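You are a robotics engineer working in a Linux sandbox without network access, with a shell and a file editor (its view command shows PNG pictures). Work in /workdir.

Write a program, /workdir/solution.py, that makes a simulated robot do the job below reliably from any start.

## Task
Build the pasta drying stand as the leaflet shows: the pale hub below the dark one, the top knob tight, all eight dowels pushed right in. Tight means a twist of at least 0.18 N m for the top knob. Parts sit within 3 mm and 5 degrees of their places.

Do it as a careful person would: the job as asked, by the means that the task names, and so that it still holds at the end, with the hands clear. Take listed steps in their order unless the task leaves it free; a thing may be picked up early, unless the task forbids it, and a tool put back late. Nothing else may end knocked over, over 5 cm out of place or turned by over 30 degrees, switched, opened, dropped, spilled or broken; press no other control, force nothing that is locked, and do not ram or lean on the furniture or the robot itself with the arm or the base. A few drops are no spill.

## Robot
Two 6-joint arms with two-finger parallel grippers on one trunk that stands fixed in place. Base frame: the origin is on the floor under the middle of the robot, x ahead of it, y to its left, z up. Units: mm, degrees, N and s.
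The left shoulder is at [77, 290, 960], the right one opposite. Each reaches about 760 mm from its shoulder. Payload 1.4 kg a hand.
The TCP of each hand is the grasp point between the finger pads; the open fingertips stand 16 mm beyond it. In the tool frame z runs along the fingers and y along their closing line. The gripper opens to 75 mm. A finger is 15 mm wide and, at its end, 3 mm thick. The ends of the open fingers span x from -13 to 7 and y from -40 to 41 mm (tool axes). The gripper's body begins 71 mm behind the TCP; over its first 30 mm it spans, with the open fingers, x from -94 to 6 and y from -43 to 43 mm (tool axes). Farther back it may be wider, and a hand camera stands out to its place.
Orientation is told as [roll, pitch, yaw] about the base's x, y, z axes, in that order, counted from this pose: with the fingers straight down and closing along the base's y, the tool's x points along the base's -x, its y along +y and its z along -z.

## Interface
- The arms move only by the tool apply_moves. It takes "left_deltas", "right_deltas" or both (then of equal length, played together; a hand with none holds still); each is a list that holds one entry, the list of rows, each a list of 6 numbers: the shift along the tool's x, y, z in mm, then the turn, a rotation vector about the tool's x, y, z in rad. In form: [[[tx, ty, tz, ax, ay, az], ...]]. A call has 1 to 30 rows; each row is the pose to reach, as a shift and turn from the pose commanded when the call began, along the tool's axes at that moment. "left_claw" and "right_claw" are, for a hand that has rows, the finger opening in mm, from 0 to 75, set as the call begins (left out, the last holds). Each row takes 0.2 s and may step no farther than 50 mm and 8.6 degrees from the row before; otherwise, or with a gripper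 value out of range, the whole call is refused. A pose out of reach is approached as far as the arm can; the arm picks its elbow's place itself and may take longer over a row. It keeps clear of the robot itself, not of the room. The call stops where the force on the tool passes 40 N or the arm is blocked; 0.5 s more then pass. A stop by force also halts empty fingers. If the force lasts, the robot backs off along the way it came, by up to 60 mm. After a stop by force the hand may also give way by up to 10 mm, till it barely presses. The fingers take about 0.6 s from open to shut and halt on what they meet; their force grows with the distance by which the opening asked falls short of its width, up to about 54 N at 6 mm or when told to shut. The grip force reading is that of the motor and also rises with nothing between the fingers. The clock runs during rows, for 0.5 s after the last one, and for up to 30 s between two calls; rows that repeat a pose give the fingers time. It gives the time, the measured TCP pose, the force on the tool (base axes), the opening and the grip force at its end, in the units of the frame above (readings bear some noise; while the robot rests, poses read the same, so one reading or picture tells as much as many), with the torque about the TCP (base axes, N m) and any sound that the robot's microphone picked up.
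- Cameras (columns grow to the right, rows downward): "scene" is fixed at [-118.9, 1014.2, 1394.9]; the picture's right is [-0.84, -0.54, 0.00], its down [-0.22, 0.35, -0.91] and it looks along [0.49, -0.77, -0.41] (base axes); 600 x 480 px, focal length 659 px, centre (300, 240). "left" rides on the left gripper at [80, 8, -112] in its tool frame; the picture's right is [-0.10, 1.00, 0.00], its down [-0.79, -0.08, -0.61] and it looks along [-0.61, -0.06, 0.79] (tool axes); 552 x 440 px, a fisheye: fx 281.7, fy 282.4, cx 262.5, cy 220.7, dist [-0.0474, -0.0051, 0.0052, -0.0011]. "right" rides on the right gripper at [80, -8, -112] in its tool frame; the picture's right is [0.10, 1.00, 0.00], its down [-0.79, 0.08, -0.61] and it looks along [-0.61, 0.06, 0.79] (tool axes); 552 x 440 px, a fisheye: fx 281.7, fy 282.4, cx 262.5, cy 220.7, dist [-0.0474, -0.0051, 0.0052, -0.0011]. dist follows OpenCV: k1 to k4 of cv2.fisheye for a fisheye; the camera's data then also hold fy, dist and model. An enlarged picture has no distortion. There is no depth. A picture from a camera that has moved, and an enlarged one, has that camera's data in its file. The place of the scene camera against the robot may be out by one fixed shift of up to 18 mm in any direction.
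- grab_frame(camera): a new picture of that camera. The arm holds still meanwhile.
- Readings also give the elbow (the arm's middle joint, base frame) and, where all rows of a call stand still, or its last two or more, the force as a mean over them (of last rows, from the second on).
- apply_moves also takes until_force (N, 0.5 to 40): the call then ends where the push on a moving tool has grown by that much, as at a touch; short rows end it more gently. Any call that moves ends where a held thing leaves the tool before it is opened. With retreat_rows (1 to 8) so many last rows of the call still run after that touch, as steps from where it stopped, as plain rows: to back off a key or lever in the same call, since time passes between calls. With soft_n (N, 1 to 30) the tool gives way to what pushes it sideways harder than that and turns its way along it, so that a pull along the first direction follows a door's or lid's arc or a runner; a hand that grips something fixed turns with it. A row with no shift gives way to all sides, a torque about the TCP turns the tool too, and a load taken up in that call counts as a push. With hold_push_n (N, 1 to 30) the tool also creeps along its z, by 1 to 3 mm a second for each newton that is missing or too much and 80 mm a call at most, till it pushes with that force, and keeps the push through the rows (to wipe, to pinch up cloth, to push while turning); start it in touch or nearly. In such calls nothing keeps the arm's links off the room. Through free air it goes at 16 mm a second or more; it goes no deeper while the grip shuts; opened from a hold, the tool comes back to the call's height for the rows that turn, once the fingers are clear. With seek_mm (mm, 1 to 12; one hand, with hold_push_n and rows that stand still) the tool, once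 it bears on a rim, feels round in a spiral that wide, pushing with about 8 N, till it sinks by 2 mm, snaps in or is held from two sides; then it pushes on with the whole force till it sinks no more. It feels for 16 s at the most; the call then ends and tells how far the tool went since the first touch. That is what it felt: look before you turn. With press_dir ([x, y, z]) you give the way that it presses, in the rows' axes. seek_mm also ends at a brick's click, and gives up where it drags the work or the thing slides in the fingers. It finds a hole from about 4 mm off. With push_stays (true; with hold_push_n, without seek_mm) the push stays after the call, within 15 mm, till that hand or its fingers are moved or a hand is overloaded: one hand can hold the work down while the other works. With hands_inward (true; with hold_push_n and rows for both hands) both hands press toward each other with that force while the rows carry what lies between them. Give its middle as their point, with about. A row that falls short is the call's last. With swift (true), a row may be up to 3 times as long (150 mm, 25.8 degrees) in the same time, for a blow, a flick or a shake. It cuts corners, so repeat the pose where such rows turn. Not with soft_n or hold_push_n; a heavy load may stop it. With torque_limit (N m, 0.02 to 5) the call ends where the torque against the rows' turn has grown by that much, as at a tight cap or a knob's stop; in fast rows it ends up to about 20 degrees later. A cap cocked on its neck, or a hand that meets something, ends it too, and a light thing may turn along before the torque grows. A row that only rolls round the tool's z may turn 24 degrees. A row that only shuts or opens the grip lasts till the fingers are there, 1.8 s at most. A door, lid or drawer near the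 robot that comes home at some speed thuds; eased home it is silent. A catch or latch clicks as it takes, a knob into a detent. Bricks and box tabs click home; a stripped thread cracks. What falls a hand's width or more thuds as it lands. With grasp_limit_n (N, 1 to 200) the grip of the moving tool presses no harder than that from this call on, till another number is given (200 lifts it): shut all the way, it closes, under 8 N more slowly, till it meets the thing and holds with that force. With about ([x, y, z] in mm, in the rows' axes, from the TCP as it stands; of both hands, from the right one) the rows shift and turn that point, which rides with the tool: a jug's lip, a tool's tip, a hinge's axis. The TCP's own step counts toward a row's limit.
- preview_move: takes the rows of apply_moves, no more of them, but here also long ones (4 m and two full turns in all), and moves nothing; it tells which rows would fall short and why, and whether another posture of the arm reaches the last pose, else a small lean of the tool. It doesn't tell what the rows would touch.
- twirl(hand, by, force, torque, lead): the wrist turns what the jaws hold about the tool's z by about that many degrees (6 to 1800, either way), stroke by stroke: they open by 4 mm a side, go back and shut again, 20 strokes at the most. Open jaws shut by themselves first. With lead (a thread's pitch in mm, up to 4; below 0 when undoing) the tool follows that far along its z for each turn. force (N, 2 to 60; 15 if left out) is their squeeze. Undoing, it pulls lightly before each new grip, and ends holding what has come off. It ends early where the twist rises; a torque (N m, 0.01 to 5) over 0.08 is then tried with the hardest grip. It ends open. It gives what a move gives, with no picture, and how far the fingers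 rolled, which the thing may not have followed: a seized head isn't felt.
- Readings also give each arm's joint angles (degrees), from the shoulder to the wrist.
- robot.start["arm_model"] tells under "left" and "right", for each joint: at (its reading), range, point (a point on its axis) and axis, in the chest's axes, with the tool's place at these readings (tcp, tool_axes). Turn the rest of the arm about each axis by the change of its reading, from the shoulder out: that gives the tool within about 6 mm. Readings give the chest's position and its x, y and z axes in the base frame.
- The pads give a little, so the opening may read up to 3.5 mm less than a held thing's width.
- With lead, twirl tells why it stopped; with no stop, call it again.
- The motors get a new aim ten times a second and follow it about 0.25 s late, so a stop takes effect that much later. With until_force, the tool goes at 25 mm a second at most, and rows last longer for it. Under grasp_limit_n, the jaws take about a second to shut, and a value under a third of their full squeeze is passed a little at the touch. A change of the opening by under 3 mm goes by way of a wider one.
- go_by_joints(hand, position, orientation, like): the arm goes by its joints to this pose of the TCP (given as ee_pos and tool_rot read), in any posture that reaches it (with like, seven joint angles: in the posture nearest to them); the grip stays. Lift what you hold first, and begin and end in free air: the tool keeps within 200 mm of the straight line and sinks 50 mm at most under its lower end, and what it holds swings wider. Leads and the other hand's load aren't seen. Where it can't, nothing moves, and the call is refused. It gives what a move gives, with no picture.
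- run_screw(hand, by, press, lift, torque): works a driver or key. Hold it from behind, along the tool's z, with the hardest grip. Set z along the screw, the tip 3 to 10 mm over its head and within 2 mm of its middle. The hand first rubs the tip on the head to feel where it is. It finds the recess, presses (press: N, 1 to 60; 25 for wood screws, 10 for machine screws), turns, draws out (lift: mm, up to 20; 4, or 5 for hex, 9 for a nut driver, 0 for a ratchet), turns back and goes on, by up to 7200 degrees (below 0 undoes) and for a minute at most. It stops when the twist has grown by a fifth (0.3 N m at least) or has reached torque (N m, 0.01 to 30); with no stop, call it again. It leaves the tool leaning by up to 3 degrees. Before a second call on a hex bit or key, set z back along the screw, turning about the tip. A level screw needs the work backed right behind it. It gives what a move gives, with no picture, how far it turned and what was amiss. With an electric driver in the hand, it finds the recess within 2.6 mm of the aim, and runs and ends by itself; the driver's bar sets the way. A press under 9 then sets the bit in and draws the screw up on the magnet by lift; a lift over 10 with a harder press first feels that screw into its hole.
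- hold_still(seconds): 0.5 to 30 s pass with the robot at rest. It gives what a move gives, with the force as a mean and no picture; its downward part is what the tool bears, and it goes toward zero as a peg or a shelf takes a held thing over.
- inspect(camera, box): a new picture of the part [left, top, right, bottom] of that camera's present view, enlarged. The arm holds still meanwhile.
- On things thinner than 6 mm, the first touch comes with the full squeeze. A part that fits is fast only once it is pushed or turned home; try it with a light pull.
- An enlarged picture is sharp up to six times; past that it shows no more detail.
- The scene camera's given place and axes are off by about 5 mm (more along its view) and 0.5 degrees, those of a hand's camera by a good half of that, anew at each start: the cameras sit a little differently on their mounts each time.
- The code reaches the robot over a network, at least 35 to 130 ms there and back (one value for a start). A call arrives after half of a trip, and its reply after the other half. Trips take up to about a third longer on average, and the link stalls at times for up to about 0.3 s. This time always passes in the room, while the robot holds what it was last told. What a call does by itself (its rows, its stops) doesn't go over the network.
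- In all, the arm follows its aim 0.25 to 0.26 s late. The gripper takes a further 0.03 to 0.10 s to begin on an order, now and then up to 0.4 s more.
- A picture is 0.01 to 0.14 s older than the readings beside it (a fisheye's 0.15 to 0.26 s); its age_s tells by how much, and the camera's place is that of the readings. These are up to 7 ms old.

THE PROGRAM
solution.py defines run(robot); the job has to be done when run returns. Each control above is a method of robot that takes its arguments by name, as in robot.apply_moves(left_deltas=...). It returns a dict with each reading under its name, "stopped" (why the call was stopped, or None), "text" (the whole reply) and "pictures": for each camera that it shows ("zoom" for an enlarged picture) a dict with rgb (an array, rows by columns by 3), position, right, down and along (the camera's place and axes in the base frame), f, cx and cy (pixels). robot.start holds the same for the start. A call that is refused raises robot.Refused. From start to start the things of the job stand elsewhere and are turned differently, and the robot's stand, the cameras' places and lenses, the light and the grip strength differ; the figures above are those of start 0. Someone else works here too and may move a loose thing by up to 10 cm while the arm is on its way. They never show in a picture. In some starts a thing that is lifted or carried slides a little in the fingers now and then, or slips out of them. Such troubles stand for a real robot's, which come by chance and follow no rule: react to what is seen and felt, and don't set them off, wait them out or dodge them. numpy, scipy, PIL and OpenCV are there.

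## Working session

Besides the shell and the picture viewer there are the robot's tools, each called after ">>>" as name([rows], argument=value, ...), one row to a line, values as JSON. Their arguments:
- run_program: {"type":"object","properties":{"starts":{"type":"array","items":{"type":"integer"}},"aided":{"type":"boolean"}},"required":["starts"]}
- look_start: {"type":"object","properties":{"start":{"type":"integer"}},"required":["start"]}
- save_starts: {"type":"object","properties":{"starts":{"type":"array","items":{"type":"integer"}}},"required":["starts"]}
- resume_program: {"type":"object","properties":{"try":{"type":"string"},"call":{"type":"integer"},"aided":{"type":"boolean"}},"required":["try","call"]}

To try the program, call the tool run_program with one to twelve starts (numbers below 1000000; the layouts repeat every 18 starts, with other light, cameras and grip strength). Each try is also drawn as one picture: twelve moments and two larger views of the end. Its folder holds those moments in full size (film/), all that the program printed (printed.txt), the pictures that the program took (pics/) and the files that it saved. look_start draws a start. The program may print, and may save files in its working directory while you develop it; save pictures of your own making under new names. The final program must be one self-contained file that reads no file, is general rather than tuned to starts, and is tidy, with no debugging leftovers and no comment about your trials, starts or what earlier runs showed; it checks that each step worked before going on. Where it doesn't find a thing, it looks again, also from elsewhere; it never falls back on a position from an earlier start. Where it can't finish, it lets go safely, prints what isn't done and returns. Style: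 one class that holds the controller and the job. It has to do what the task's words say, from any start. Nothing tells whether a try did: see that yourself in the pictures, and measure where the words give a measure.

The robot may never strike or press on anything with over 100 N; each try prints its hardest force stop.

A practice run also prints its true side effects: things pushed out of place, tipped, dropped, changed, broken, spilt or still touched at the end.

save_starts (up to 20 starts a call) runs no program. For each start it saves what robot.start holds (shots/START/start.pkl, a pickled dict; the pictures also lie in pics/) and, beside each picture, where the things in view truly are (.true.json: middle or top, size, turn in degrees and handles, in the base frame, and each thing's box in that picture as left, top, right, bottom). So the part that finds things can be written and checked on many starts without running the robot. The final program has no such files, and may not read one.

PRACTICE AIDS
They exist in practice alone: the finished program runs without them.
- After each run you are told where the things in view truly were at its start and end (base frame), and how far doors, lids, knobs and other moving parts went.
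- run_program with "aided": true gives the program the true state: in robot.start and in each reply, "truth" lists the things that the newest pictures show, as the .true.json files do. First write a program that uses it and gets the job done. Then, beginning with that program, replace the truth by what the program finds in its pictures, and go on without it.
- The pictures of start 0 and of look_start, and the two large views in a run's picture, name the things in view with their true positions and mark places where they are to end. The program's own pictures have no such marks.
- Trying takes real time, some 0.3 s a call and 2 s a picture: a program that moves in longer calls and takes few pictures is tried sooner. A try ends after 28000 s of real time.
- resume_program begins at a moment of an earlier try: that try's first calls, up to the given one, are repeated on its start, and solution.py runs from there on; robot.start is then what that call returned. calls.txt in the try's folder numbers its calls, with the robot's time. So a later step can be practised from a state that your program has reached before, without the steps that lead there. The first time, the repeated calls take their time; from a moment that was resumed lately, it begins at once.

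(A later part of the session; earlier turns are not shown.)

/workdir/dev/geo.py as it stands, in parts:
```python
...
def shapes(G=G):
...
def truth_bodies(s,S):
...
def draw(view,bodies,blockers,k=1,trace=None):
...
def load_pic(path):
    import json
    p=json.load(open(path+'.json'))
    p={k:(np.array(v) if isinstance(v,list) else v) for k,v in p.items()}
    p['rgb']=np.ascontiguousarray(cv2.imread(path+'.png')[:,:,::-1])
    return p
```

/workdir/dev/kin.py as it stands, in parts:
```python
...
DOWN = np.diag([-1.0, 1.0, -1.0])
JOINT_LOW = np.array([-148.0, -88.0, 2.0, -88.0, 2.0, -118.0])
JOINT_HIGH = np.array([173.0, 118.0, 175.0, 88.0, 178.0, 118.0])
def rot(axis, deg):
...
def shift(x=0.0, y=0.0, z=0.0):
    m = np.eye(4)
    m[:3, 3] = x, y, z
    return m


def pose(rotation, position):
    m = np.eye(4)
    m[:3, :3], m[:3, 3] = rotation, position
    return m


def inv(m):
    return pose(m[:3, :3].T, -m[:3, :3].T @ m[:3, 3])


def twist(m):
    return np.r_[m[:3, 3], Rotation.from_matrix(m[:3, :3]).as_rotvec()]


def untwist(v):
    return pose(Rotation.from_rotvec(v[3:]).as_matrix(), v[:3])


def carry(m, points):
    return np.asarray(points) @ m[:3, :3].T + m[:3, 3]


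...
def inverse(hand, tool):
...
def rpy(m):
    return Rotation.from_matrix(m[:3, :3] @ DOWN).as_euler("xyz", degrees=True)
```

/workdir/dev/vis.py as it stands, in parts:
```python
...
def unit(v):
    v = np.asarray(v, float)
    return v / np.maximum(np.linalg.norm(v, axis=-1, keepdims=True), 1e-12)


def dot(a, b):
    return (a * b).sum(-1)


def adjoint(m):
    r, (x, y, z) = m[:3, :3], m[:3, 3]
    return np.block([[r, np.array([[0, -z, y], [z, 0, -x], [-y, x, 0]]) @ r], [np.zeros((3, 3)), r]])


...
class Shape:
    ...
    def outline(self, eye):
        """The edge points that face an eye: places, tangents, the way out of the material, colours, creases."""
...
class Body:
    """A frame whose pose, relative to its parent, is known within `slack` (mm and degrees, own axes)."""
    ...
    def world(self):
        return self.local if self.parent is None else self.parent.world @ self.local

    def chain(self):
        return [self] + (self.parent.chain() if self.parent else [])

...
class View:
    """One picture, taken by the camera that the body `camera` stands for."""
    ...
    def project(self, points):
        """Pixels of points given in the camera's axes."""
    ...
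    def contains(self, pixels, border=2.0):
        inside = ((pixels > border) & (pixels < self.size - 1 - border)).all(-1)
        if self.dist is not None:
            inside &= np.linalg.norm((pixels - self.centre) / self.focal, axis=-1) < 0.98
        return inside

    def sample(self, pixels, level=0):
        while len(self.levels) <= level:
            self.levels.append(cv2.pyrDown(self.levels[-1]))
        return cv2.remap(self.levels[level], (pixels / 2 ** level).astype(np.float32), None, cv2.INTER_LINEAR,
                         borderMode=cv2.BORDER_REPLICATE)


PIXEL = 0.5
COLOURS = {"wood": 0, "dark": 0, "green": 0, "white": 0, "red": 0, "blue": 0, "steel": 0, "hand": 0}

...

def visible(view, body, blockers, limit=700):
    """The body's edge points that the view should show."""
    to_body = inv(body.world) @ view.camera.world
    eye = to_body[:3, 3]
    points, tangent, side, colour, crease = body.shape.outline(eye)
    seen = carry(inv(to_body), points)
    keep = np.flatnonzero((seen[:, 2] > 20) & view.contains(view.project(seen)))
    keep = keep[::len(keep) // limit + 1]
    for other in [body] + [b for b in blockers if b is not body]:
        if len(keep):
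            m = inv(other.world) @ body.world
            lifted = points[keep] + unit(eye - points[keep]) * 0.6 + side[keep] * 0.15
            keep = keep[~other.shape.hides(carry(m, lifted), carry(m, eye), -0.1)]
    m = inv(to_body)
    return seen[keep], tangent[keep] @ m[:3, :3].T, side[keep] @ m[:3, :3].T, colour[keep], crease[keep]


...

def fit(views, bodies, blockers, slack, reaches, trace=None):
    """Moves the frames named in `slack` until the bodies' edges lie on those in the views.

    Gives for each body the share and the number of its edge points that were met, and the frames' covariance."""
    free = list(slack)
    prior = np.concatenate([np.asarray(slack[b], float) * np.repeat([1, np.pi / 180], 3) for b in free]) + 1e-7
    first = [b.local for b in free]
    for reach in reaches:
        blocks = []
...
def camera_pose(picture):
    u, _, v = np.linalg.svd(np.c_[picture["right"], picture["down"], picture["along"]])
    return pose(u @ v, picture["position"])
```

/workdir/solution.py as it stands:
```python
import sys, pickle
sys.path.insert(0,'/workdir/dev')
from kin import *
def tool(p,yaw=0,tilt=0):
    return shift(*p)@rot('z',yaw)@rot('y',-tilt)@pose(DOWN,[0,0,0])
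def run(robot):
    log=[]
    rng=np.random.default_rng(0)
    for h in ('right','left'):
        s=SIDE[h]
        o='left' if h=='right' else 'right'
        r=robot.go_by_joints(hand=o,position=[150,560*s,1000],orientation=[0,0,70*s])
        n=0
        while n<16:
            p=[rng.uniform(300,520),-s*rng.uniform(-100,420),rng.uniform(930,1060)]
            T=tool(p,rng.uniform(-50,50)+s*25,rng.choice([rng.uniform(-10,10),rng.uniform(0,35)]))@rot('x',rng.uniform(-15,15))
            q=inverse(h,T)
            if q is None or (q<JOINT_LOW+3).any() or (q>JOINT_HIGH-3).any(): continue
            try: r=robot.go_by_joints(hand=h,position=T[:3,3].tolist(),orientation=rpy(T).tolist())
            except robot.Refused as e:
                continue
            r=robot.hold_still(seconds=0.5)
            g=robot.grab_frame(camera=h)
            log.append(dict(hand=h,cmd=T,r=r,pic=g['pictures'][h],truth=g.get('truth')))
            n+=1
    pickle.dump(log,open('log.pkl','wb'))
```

View /workdir/v/a.png

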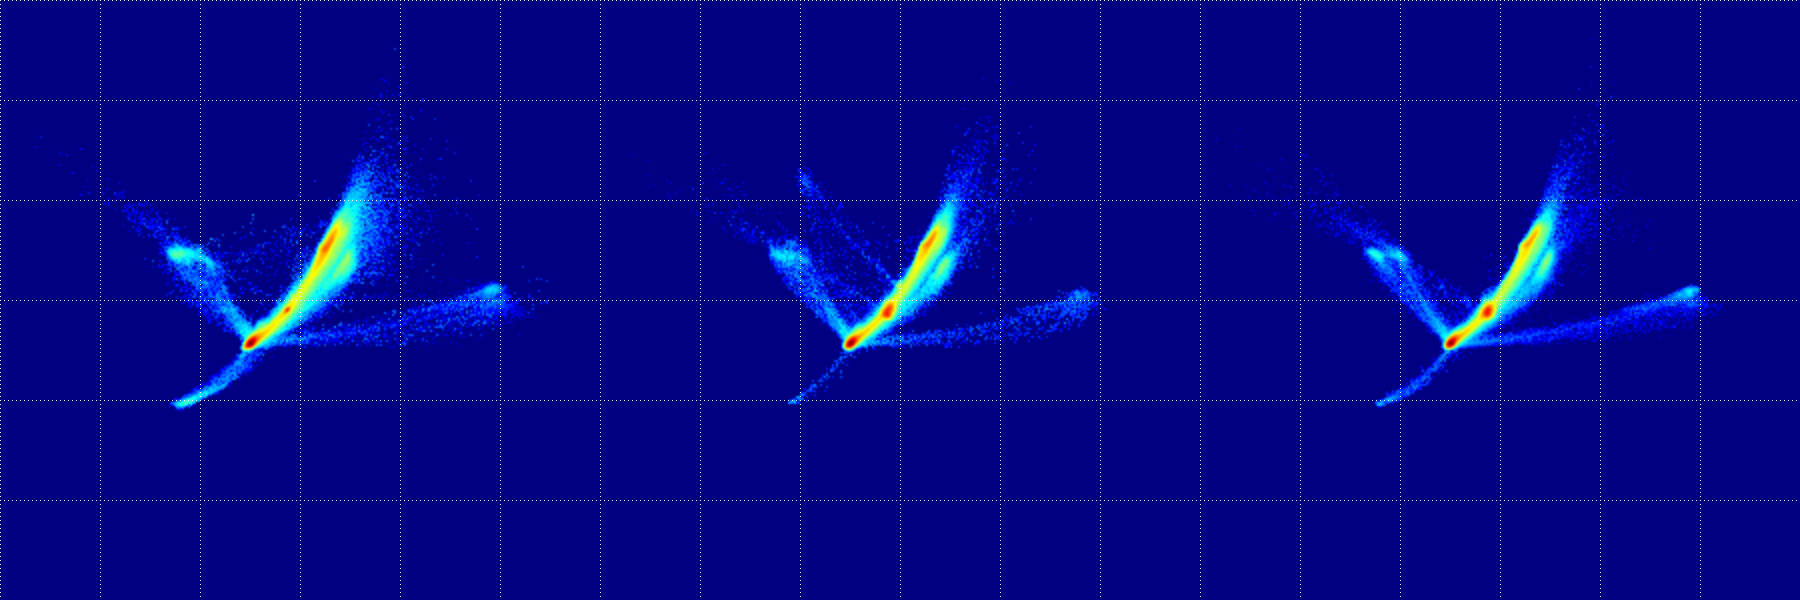

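```bash
cd /workdir; python3 - <<'E'
s=open('dev/vis.py').read()
old=s[s.index('COLOURS = {"wood": 0'):s.index('def visible(')]
new='''TABLE_RGB = np.array([78.6, 95.0, 111.0])
# Hue (degrees, in the plane of log red/green and log blue/green) and the saturation from which a colour counts.
COLOURS = {"wood": (-58, 0.13), "dark": (-42, 0.10), "green": (-151, 0.2), "red": (-6, 0.4), "blue": (140, 0.36),
           "white": (0, -1), "steel": (0, -1), "hand": (0, -1), "table": (140, 0.06)}
HUES = np.array(list(COLOURS.values()), np.float32)


def likeness(rgb, colour):
    """How well pixels match a colour (its index in COLOURS), from 0 to 1."""
    green = rgb[..., 1] + 3
    a, b = np.log((rgb[..., 0] + 3) / green), np.log((rgb[..., 2] + 3) / green)
    hue, least = np.radians(HUES[colour, 0]), HUES[colour, 1]
    along, across = a * np.cos(hue) + b * np.sin(hue), b * np.cos(hue) - a * np.sin(hue)
    tinted = np.clip((along - least) / 0.1, 0, 1) * np.exp(-(across / (0.08 + 0.35 * np.abs(along))) ** 4)
    bright = np.clip((green - 70) / 40, 0, 1)
    shade = np.where(colour == list(COLOURS).index("hand"), 1 - bright, bright)
    return np.where(least > 0, tinted, np.exp(-((a * a + b * b) / 0.15 ** 2) ** 2) * shade)


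def white_balance(picture):
    """Gains that give the table its known colour."""
    view = View(picture, Body("camera", local=camera_pose(picture)))
    x, y = np.meshgrid(np.arange(330, 700, 6.0), np.arange(-450, 450, 6.0))
    pixels = view.pixels(np.c_[x.ravel(), y.ravel(), np.full(x.size, 740.0)])
    rgb = view.sample(pixels[view.contains(pixels)][:, None])[:, 0]
    rgb = rgb[(rgb[:, 2] > 1.1 * rgb[:, 0]) & (rgb[:, 2] > 45)]
    gains = TABLE_RGB / np.median(rgb, 0) if len(rgb) > 50 else np.ones(3)
    return gains / gains[1]


'''
s=s.replace(old,new)
s=s.replace('''def fit(views,''','''def align(view, bodies, blockers, frame, slack, reach):
    """Moves a frame so that the bodies' outline, shifted as a whole by up to `reach` mm, covers their colours."""
    edges = [visible(view, b, blockers, 250) for b in bodies]
    points, _, side, colour, crease = (np.concatenate(column) for column in zip(*edges))
    points, side, colour = points[~crease], side[~crease], colour[~crease]
    if len(points) < 12:
        return 0.0
    here = view.project(points)
    outward = view.project(points + side) - here
    scale = np.median(np.linalg.norm(outward, axis=1))
    level = int(np.clip(np.log2(scale * reach / 14), 0, 4))
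    view.sample(here[:, None], level)
    maps = np.zeros((len(COLOURS), *view.levels[level].shape[:2]), np.float32)
    for c in np.unique(colour):
        maps[c] = likeness(view.levels[level], c)
    span = int(scale * reach / 2 ** level) + 1
    shifts = np.stack(np.meshgrid(*[np.arange(-span, span + 1)] * 2), -1).reshape(-1, 2)
    pick = np.arange(0, len(points), len(points) // 400 + 1)
    score = np.zeros(len(shifts))
    for sign in (1, -1):
        at = np.rint(here[pick] / 2 ** level - sign * unit(outward[pick]) * max(1.5, 1.5 * scale / 2 ** level))
        at = at.astype(int)[:, None] + shifts
        score += sign * maps[colour[pick, None], np.clip(at[..., 1], 0, maps.shape[1] - 1),
                             np.clip(at[..., 0], 0, maps.shape[2] - 1)].mean(0)
    best = (score * (1 - 0.15 * dot(shifts, shifts) / span ** 2)).argmax()
    slopes = np.stack([view.project(points + 0.01 * e) - here for e in np.eye(3)], -1).reshape(-1, 3) / 0.01
    own = np.c_[slopes, np.cross(np.repeat(points, 2, 0), slopes)] @ adjoint(inv(view.camera.world) @ frame.world)
    own *= -1 if frame in view.camera.chain() else 1
    prior = np.asarray(slack, float) * np.repeat([1, np.pi / 180], 3) + 1e-7
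    weight = 1 / (len(points) * (1.5 * scale) ** 2)
    wanted = np.tile(shifts[best] * 2 ** level, len(points))
    frame.local = frame.local @ untwist(np.linalg.solve(weight * own.T @ own + np.diag(prior ** -2.0),
                                                        weight * own.T @ wanted))
    return score[best]


def fit(views,''')
open('dev/vis.py','w').write(s)
E
cat > dev/geofit.py <<'E'
from geo import *
import geo
def refine(sets,G,keys,reach=1.0):
    """sets: list of (views,bodies,slack). one Gauss-Newton step on the dimensions, poses marginalised."""
    S=shapes(G); Sd={}
    for k in keys:
        g=dict(G); g[k]+=1e-4; Sd[k]=shapes(g)
    A=np.zeros((len(keys),)*2); bb=np.zeros(len(keys))
    for views,B,slack in sets:
        for b in B: b.shape=S[b.name]
        tr=[]; fit(views,B,B,slack,[reach],tr)
        Js=[];Ks=[];r=[];W=[]
        for body,view,edge,left,w,good,J,scale in tr:
            m=inv(view.camera.world)@body.world; eye=inv(m)[:3,3]
            P0=body.shape.outline(eye)[0]
            e=visible(view,body,B)
            if len(e[0])<4: continue
            from scipy.spatial import cKDTree
            idx=cKDTree(carry(m,P0)).query(edge[0])[1]
            K=np.zeros((len(left),len(keys)))
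            for j,k in enumerate(keys):
                sh=Sd[k][body.name]
                if sh.rows.shape==body.shape.rows.shape and np.abs(sh.rows-body.shape.rows).max()<1e-9: continue
                P1=sh.outline(eye)[0]
                if P1.shape!=P0.shape: continue
                K[:,j]=dot((P1-P0)[idx]@m[:3,:3].T,edge[2])/1e-4
            n=np.hypot(np.hypot(0.12,0.35/scale),reach/8)
            Js.append(J);Ks.append(K);r.append(left);W.append(w/(1+(left/(3*n))**2)**2/n**2/12)
        J,K,r,W=map(np.concatenate,(Js,Ks,r,W))
        prior=np.concatenate([np.asarray(slack[b],float)*np.repeat([1,np.pi/180],3) for b in slack])+1e-7
        H=(J.T*W)@J+np.diag(prior**-2.); C=(J.T*W)@K
        A+=(K.T*W)@K-C.T@np.linalg.solve(H,C); bb+=(K.T*W)@r-C.T@np.linalg.solve(H,(J.T*W)@r)
    A+=np.eye(len(keys))/2**2
    d=np.linalg.solve(A,bb); sd=np.sqrt(np.diag(np.linalg.inv(A)))
    G=dict(G)
    for k,x in zip(keys,d): G[k]=round(max(G[k]+x,0.05),3)+1e-3*0.37
    return G,dict(zip(keys,sd))
E
cat > dev/t2.py <<'E'
import sys,glob,time
sys.path.insert(0,'/workdir/dev')
from geofit import *
np.set_printoptions(precision=2,suppress=True,linewidth=200)
G={k:v+0.0137 for k,v in G.items()}
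S=shapes(G); B=truth_bodies(8,S)
p=load_pic('/workdir/runs/003_start8/pics/000_scene'); wb=white_balance(p)
cam=Body('cam',None,camera_pose(p)); v=View(p,cam,wb)
print(align(v,B,B,cam,[15]*3+[.5]*3,40))
q,cov=fit([v],B,B,{cam:[15]*3+[1]*3},[7,5,3,2]); print([(b.name,float(round(x[0],2))) for b,x in q.items()],twist(inv(camera_pose(p))@cam.local)*[1,1,1,57,57,57])
V=[View(load_pic(f[:-4]),cam,wb) for f in sorted(glob.glob('/workdir/runs/003_start8/pics/*zoom.png'))]
B.append(Body('knob',S['knob'],shift(0,0,740)))
big=dict(p); big['rgb']=cv2.imread('/workdir/runs/003_start8/big8.png')[:,:,::-1]; big['f']*=6;big['cx']*=6;big['cy']*=6
BV=View(big,cam,wb)
d=cam.world[:3,:3]@np.r_[(np.array([1438+240,1365+1200])-BV.centre)/BV.focal,1]; B[-1].local=shift(*(cam.world[:3,3]+d*(740-cam.world[2,3])/d[2]))
sl={cam:[15]*3+[1]*3}
for b in B: sl[b]=[.4,.4,.03,.02,.02,.5]
sl[B[-1]]=[3,3,.03,.02,.02,.01]
for b in B:
    if b.name=='post': sl[b]=[.4,.03,2,.02,.5,.02]
    if b.name=='dowel': sl[b]=[.5,.5,.5,.1,.5,.1]
    if b.name=='rod': sl[b]=[.5,.5,.3,1,1,.1]
fit(V,B,B,sl,[3,2])
keys=[k for k in G if k not in('bar_l','bar_w','bar_h','hub_w','hub_h','dow_l','disc_h','sp_h','body_w')]
for reach in (3,3,3,2,2,2,1.5,1.5,1,1,.7,.7):
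    G,sd=refine([(V,B,sl)],G,keys,reach)
print(', '.join(f'{k}={G[k]:.2f}({sd[k]:.2f})' for k in keys))
print([(b.name,b.world[:3,3].round(1).tolist()) for b in B if b.name in('dowel','knob','post','rod')])
tr=[]
q,cov=fit([BV],B,B,sl,[.7],tr);print([(b.name,float(round(x[0],2))) for b,x in q.items()])
cv2.imwrite('/workdir/v/a.png',draw(BV,B,B,1,tr)[1500:2640,540:2440])
import pickle; pickle.dump(G,open('/workdir/dev/G.pkl','wb'))
E
time python3 dev/t2.py
```

```text
0.5821622908115387
[('foot', 0.93), ('cross', 0.96), ('post', 0.6), ('rod', 0.98), ('block', 0.97), ('pale', 0.74), ('dowel', 0.92), ('dowel', 0.74), ('dowel', 0.89), ('dowel', 0.92), ('dark', 0.79), ('dowel', 0.86), ('dowel', 0.86), ('dowel', 0.83), ('dowel', 0.91), ('spacer', 0.85), ('disc', 0.81)] [ -4.96 -13.64  -3.36   0.01   0.08   0.33]
bar_b=0.58(0.09), notch=44.79(0.46), notch_d=14.94(0.18), mort=18.60(0.35), drill_x=100.40(0.41), drill_r=0.27(0.22), ten_w=18.55(0.66), ten_l=28.55(0.62), ten_b=0.95(1.13), body_l=159.61(0.50), body_b=1.82(0.27), up_w=14.47(0.91), up_l=104.56(0.70), up_b=1.69(1.64), stud_r=0.49(0.19), stud_l=14.42(0.65), hub_b=0.50(0.14), pbore=14.48(0.33), dbore=14.41(0.32), hole_r=5.34(0.08), sp_r=15.82(0.09), sp_b=0.58(0.28), sbore=14.72(0.34), disc_r=23.01(2.00), disc_b=0.51(2.00), cbore=17.61(2.00), head_r=16.84(0.17), head_h=14.45(0.93), head_b=5.23(1.39), head_b0=0.58(1.28), neck_r=11.78(0.22), neck_h=16.89(0.93), neck_b=0.51(1.40), shaft_r=3.94(0.07), grip_r=7.88(0.23), grip_l=39.90(0.76), grip_b=3.97(1.16), grip_b0=0.96(1.42), blk_w=49.98(0.15), blk_h=29.81(0.15), blk_r=4.76(0.18), dow_r=4.94(0.02), dow_b=1.90(0.27)
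[('post', [341.1, -173.9, 753.0]), ('rod', [530.0, -349.2, 817.9]), ('dowel', [386.4, 361.0, 757.2]), ('dowel', [428.0, 365.2, 757.3]), ('dowel', [469.9, 370.1, 757.1]), ('dowel', [511.7, 375.1, 756.9]), ('dowel', [553.1, 379.0, 757.0]), ('dowel', [595.0, 384.0, 756.8]), ('dowel', [636.9, 388.9, 756.6]), ('dowel', [678.4, 393.2, 756.7]), ('knob', [336.2, -391.9, 740.0])]
[('foot', 0.99), ('cross', 0.98), ('post', 0.95), ('rod', 0.79), ('block', 1.0), ('pale', 0.98), ('dowel', 0.95), ('dowel', 0.96), ('dowel', 0.95), ('dowel', 0.93), ('dark', 0.87), ('dowel', 0.89), ('dowel', 0.88), ('dowel', 0.9), ('dowel', 0.91), ('spacer', 1.0), ('disc', 0.0), ('knob', 0.96)]
real	0m11.488s
user	0m14.178s
sys	0m0.456s
```

View /workdir/v/a.png

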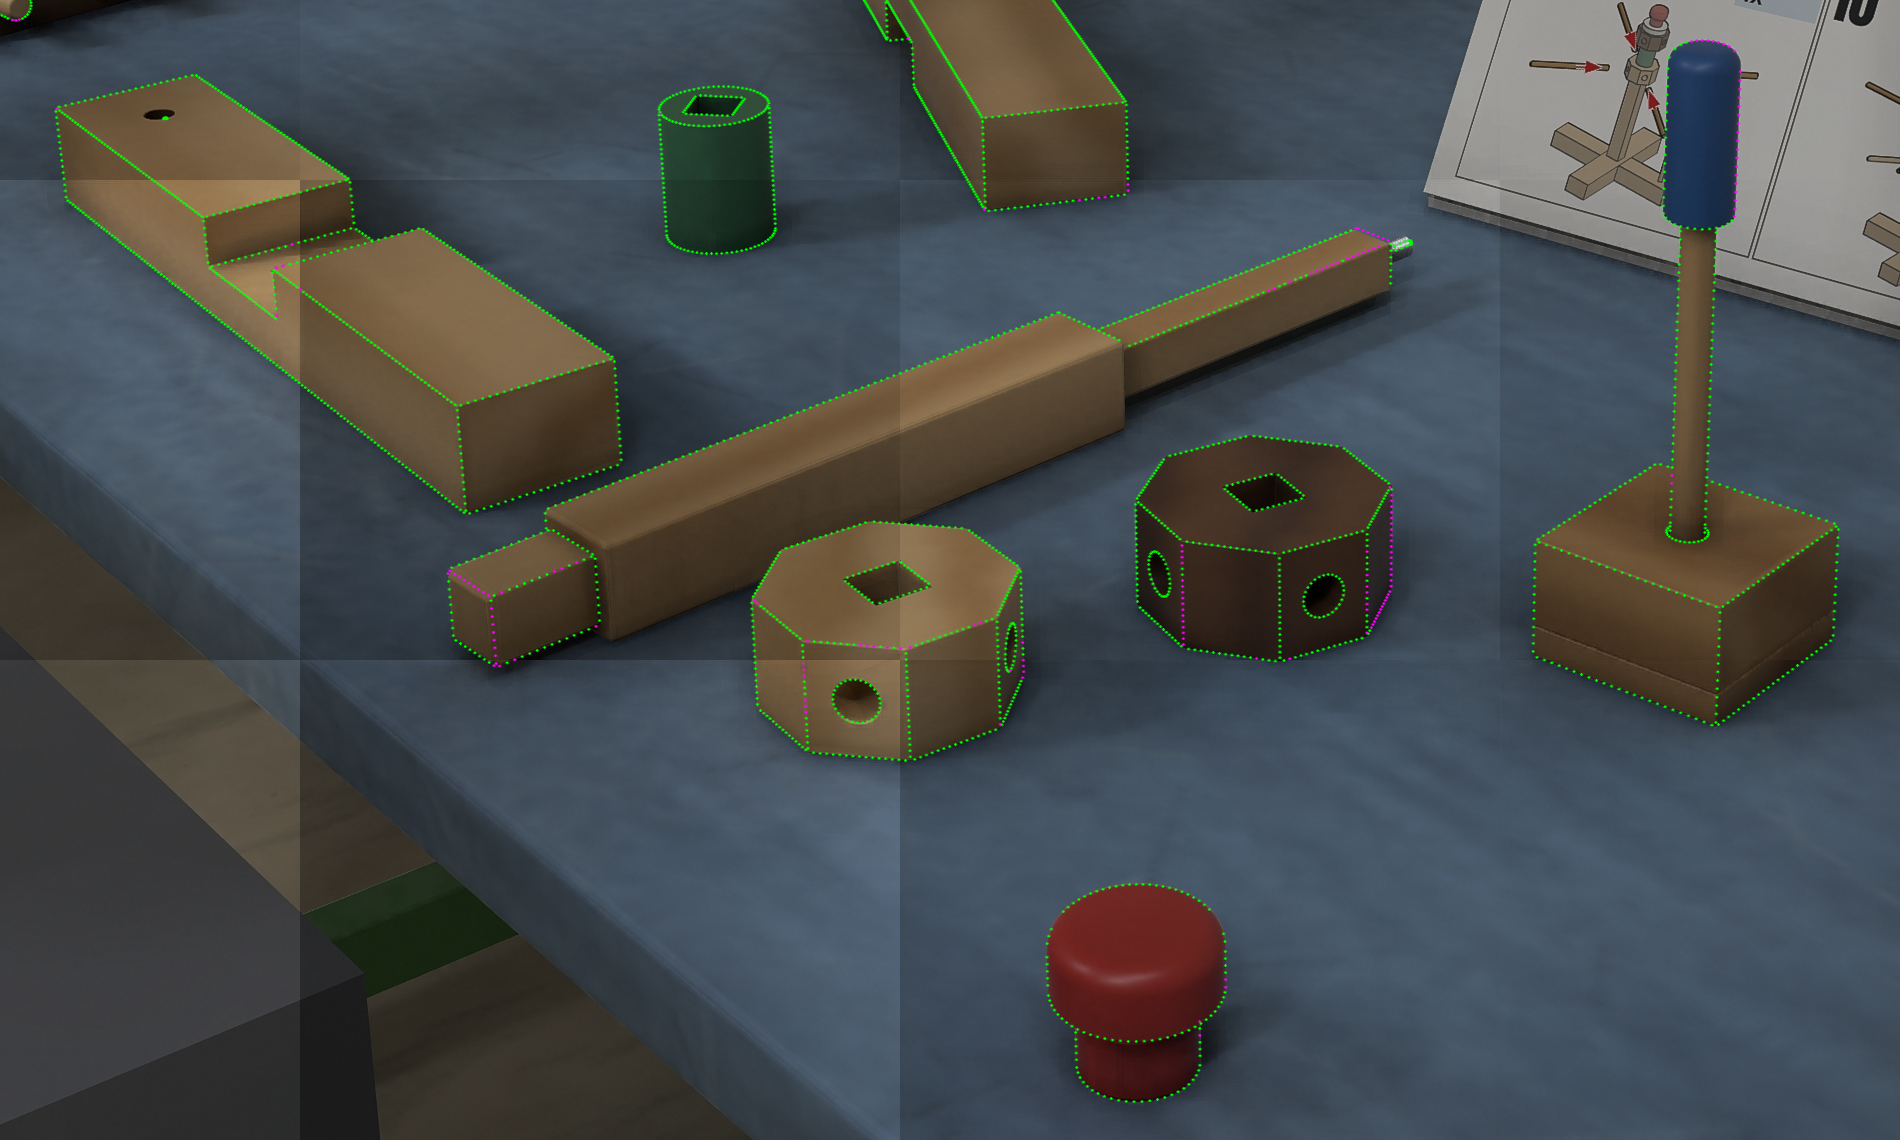

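```bash
cd /workdir; cat > dev/exp2.py <<'E'
import sys, pickle
sys.path.insert(0,'/workdir/dev')
from geo import *
def tool(p,yaw=0,tilt=0):
    return shift(*p)@rot('z',yaw)@rot('y',-tilt)@pose(DOWN,[0,0,0])
def run(robot):
    log=[]
    def go(h,T):
        q=inverse(h,T)
        if q is None or (q<JOINT_LOW+1).any() or (q>JOINT_HIGH-1).any(): print('no',q); return None
        robot.go_by_joints(hand=h,position=T[:3,3].tolist(),orientation=rpy(T).tolist())
        return robot.hold_still(seconds=0.5)
    def zoom(h,r,p,half,tag):
        C=camera_pose(robot.grab_frame(camera=h)['pictures'][h]) if False else None
    def shot(h,r,pts,tag):
        g=robot.grab_frame(camera=h)['pictures'][h]
        v=View(g,Body('c',None,camera_pose(g)))
        Z=[]
        for p,half in pts:
            u=v.pixels(np.array([p],float))[0]
            u=np.clip(u,half,v.size-half)
            Z.append(robot.inspect(camera=h,box=[int(u[0]-half),int(u[1]-half),int(u[0]+half),int(u[1]+half)])['pictures']['zoom'])
        log.append(dict(hand=h,r=r,pic=g,zooms=Z,tag=tag))
    go('left',tool([150,560,1000],70))
    h='right'
    for p,tag in (([379,-247,754],'pale'),([471,-268,754],'dark'),([491,4,760],'spacer'),([585,-464,745],'disc'),([336,-392,755],'knob'),([330,-175,753],'tenon'),([600,-157,753],'stud'),([373,22,755],'foot'),([376,122,770],'drill')):
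        go(h,tool([p[0],p[1],930],0,5)) 
        for dx,yaw,tilt,z in ((30,0,0,830),(0,35 if p[1]>-300 else -35,20,830)):
            if tag=='disc' and yaw: continue
            if tag=='disc': dx=0
            r=go(h,tool([p[0]+dx,p[1],z],yaw,tilt))
            if r: shot(h,r,[(p,75)],tag)
        go(h,tool([p[0],p[1],930],0,5))
    # fingers
    r=go(h,tool([330,-300,1050],0,80))
    for w in (75,44,10,0):
        r=robot.apply_moves(right_deltas=[[[0]*6]*4],right_claw=w)
        g=robot.grab_frame(camera=h)['pictures'][h]
        Z=[robot.inspect(camera=h,box=[80,80,440,440])['pictures']['zoom']]
        log.append(dict(hand=h,r=r,pic=g,zooms=Z,tag='finger%d'%w))
    robot.apply_moves(right_deltas=[[[0]*6]*4],right_claw=75)
    for yaw,tilt in ((-35,0),(55,0)):
        r=go(h,tool([400,-300,900],yaw,tilt))
        g=robot.grab_frame(camera='scene')['pictures']['scene']
        v=View(g,Body('c',None,camera_pose(g)))
        log.append(dict(hand='scene',r=r,pic=g,zooms=[],tag='side'))
    pickle.dump(log,open('log.pkl','wb'))
E
cp dev/exp2.py solution.py
```

```text
(no output)
```

>>> run_program(starts=[8])

```text
start 8: the program ran to its end; ended at 78 s after 95 calls; force stops 0; side effects: none; picture: runs/007_start8/film.png
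truly, at the start (base frame, mm): drilled foot bar middle [373.0, 22.0, 755.0], turned 88.0 degrees; cross bar middle [631.0, 76.0, 755.0], turned -114.0 degrees; post middle [465.0, -166.0, 753.0], turned -86.0 degrees; lifting rod middle [530.0, -349.0, 818.0], turned -169.0 degrees; pale hub middle [379.0, -247.0, 754.0], turned -94.0 degrees; dowel middle [386.0, 361.0, 757.0], turned -174.0 degrees; dowel middle [428.0, 365.0, 757.0], turned -174.0 degrees; dowel middle [470.0, 370.0, 757.0], turned -174.0 degrees; dowel middle [512.0, 375.0, 757.0], turned -174.0 degrees; dark hub middle [471.0, -268.0, 754.0], turned -101.0 degrees; dowel middle [553.0, 379.0, 757.0], turned -174.0 degrees; dowel middle [595.0, 384.0, 757.0], turned -174.0 degrees; dowel middle [637.0, 389.0, 757.0], turned -174.0 degrees; dowel middle [679.0, 393.0, 757.0], turned -174.0 degrees; spacer middle [491.0, 4.0, 760.0], turned -138.0 degrees; cover disc middle [585.0, -464.0, 745.0], turned 66.0 degrees
truly, at the end (base frame, mm): drilled foot bar middle [373.0, 22.0, 755.0], turned 88.0 degrees; cross bar middle [631.0, 76.0, 755.0], turned -114.0 degrees; post middle [465.0, -166.0, 753.0], turned -86.0 degrees; lifting rod middle [530.0, -349.0, 818.0], turned -169.0 degrees; pale hub middle [379.0, -247.0, 754.0], turned -94.0 degrees; dowel middle [386.0, 361.0, 757.0], turned -174.0 degrees; dowel middle [428.0, 365.0, 757.0], turned -174.0 degrees; dowel middle [470.0, 370.0, 757.0], turned -174.0 degrees; dowel middle [512.0, 375.0, 757.0], turned -174.0 degrees; dark hub middle [471.0, -268.0, 754.0], turned -101.0 degrees; dowel middle [553.0, 379.0, 757.0], turned -174.0 degrees; dowel middle [595.0, 384.0, 757.0], turned -174.0 degrees; dowel middle [637.0, 389.0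, 757.0], turned -174.0 degrees; dowel middle [679.0, 393.0, 757.0], turned -174.0 degrees; spacer middle [491.0, 4.0, 760.0], turned -138.0 degrees; cover disc middle [585.0, -464.0, 745.0], turned 66.0 degrees
no None
no None
no None
no None
no None
no None
no None
no None
no None
no None
no None
no None
```

```bash
cd /workdir; python3 -c "
import pickle,numpy as np,cv2
L=pickle.load(open('runs/007_start8/log.pkl','rb'))
print([l['tag'] for l in L])
ims=[cv2.resize(l['zooms'][0]['rgb'][:,:,::-1],(400,400),interpolation=cv2.INTER_AREA) for l in L if l['zooms'] and 'fing' not in l['tag']]
ims+= [ims[0]*0]*(20-len(ims))
cv2.imwrite('v/a.png',np.vstack([np.hstack(ims[i:i+5]) for i in (0,5,10,15)]))
"
```

```text
['pale', 'pale', 'dark', 'dark', 'spacer', 'knob', 'knob', 'tenon', 'tenon', 'stud', 'foot', 'foot', 'drill', 'finger75', 'finger44', 'finger10', 'finger0', 'side', 'side']
```

View /workdir/v/a.png

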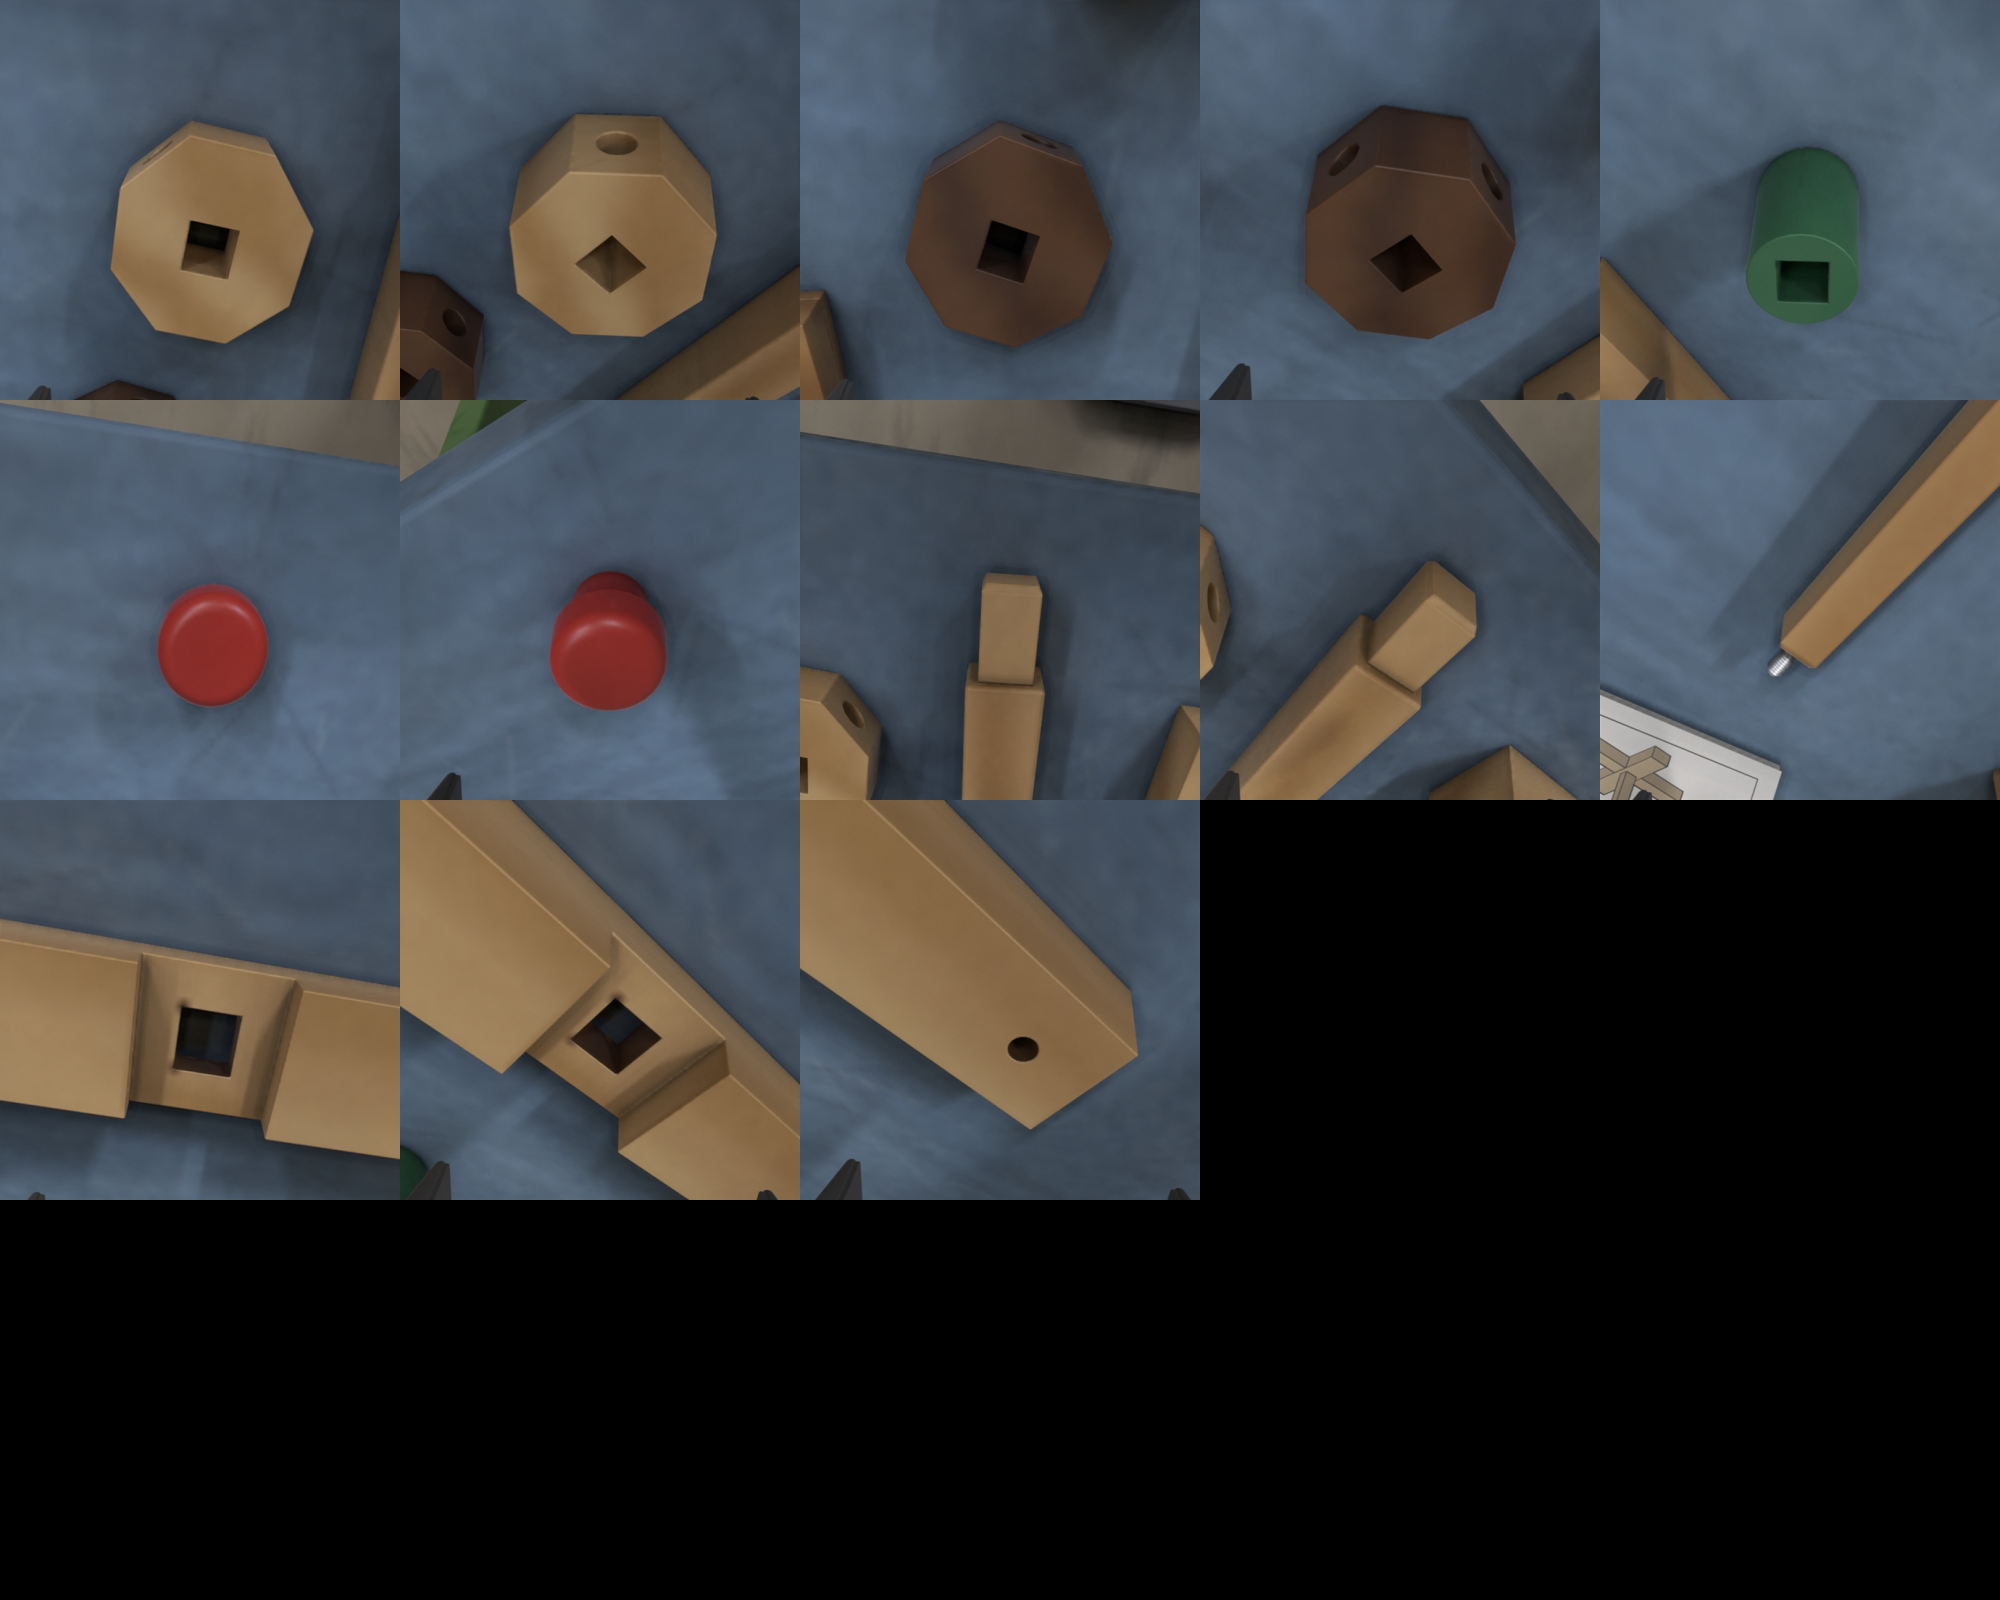

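```bash
cd /workdir; python3 -c "
import pickle,numpy as np,cv2
L=pickle.load(open('runs/007_start8/log.pkl','rb'))
g=lambda a:(255*(a[:,:,::-1]/255.)**0.55).astype(np.uint8)
a=np.hstack([g(l['zooms'][0]['rgb']) for l in L if l['tag'] in ('finger75','finger10','finger0')])
b=np.hstack([cv2.resize(g(l['pic']['rgb'])[0:400,60:460],(828,828),interpolation=cv2.INTER_CUBIC) for l in L if 'side' in l['tag']])
cv2.imwrite('v/a.png',np.vstack([a,b]))
for l in L[-6:]: print(l['tag'],l['r']['right_gripper_width'],l['r']['right_ee_pos'],[(z['f'],z['cx'],z['cy']) for z in l['zooms']])
"
```

```text
finger75 75.3 [329.6, -300.2, 1051.6] [(241.3, 282.5, 189.6)]
finger44 44.0 [329.7, -300.0, 1050.1] [(241.3, 282.5, 189.6)]
finger10 10.1 [329.7, -299.7, 1050.0] [(241.3, 282.5, 189.6)]
finger0 0.0 [330.0, -299.9, 1049.6] [(241.3, 282.5, 189.6)]
side 75.2 [399.5, -299.5, 902.1] []
side 75.2 [399.1, -301.5, 895.7] []
```

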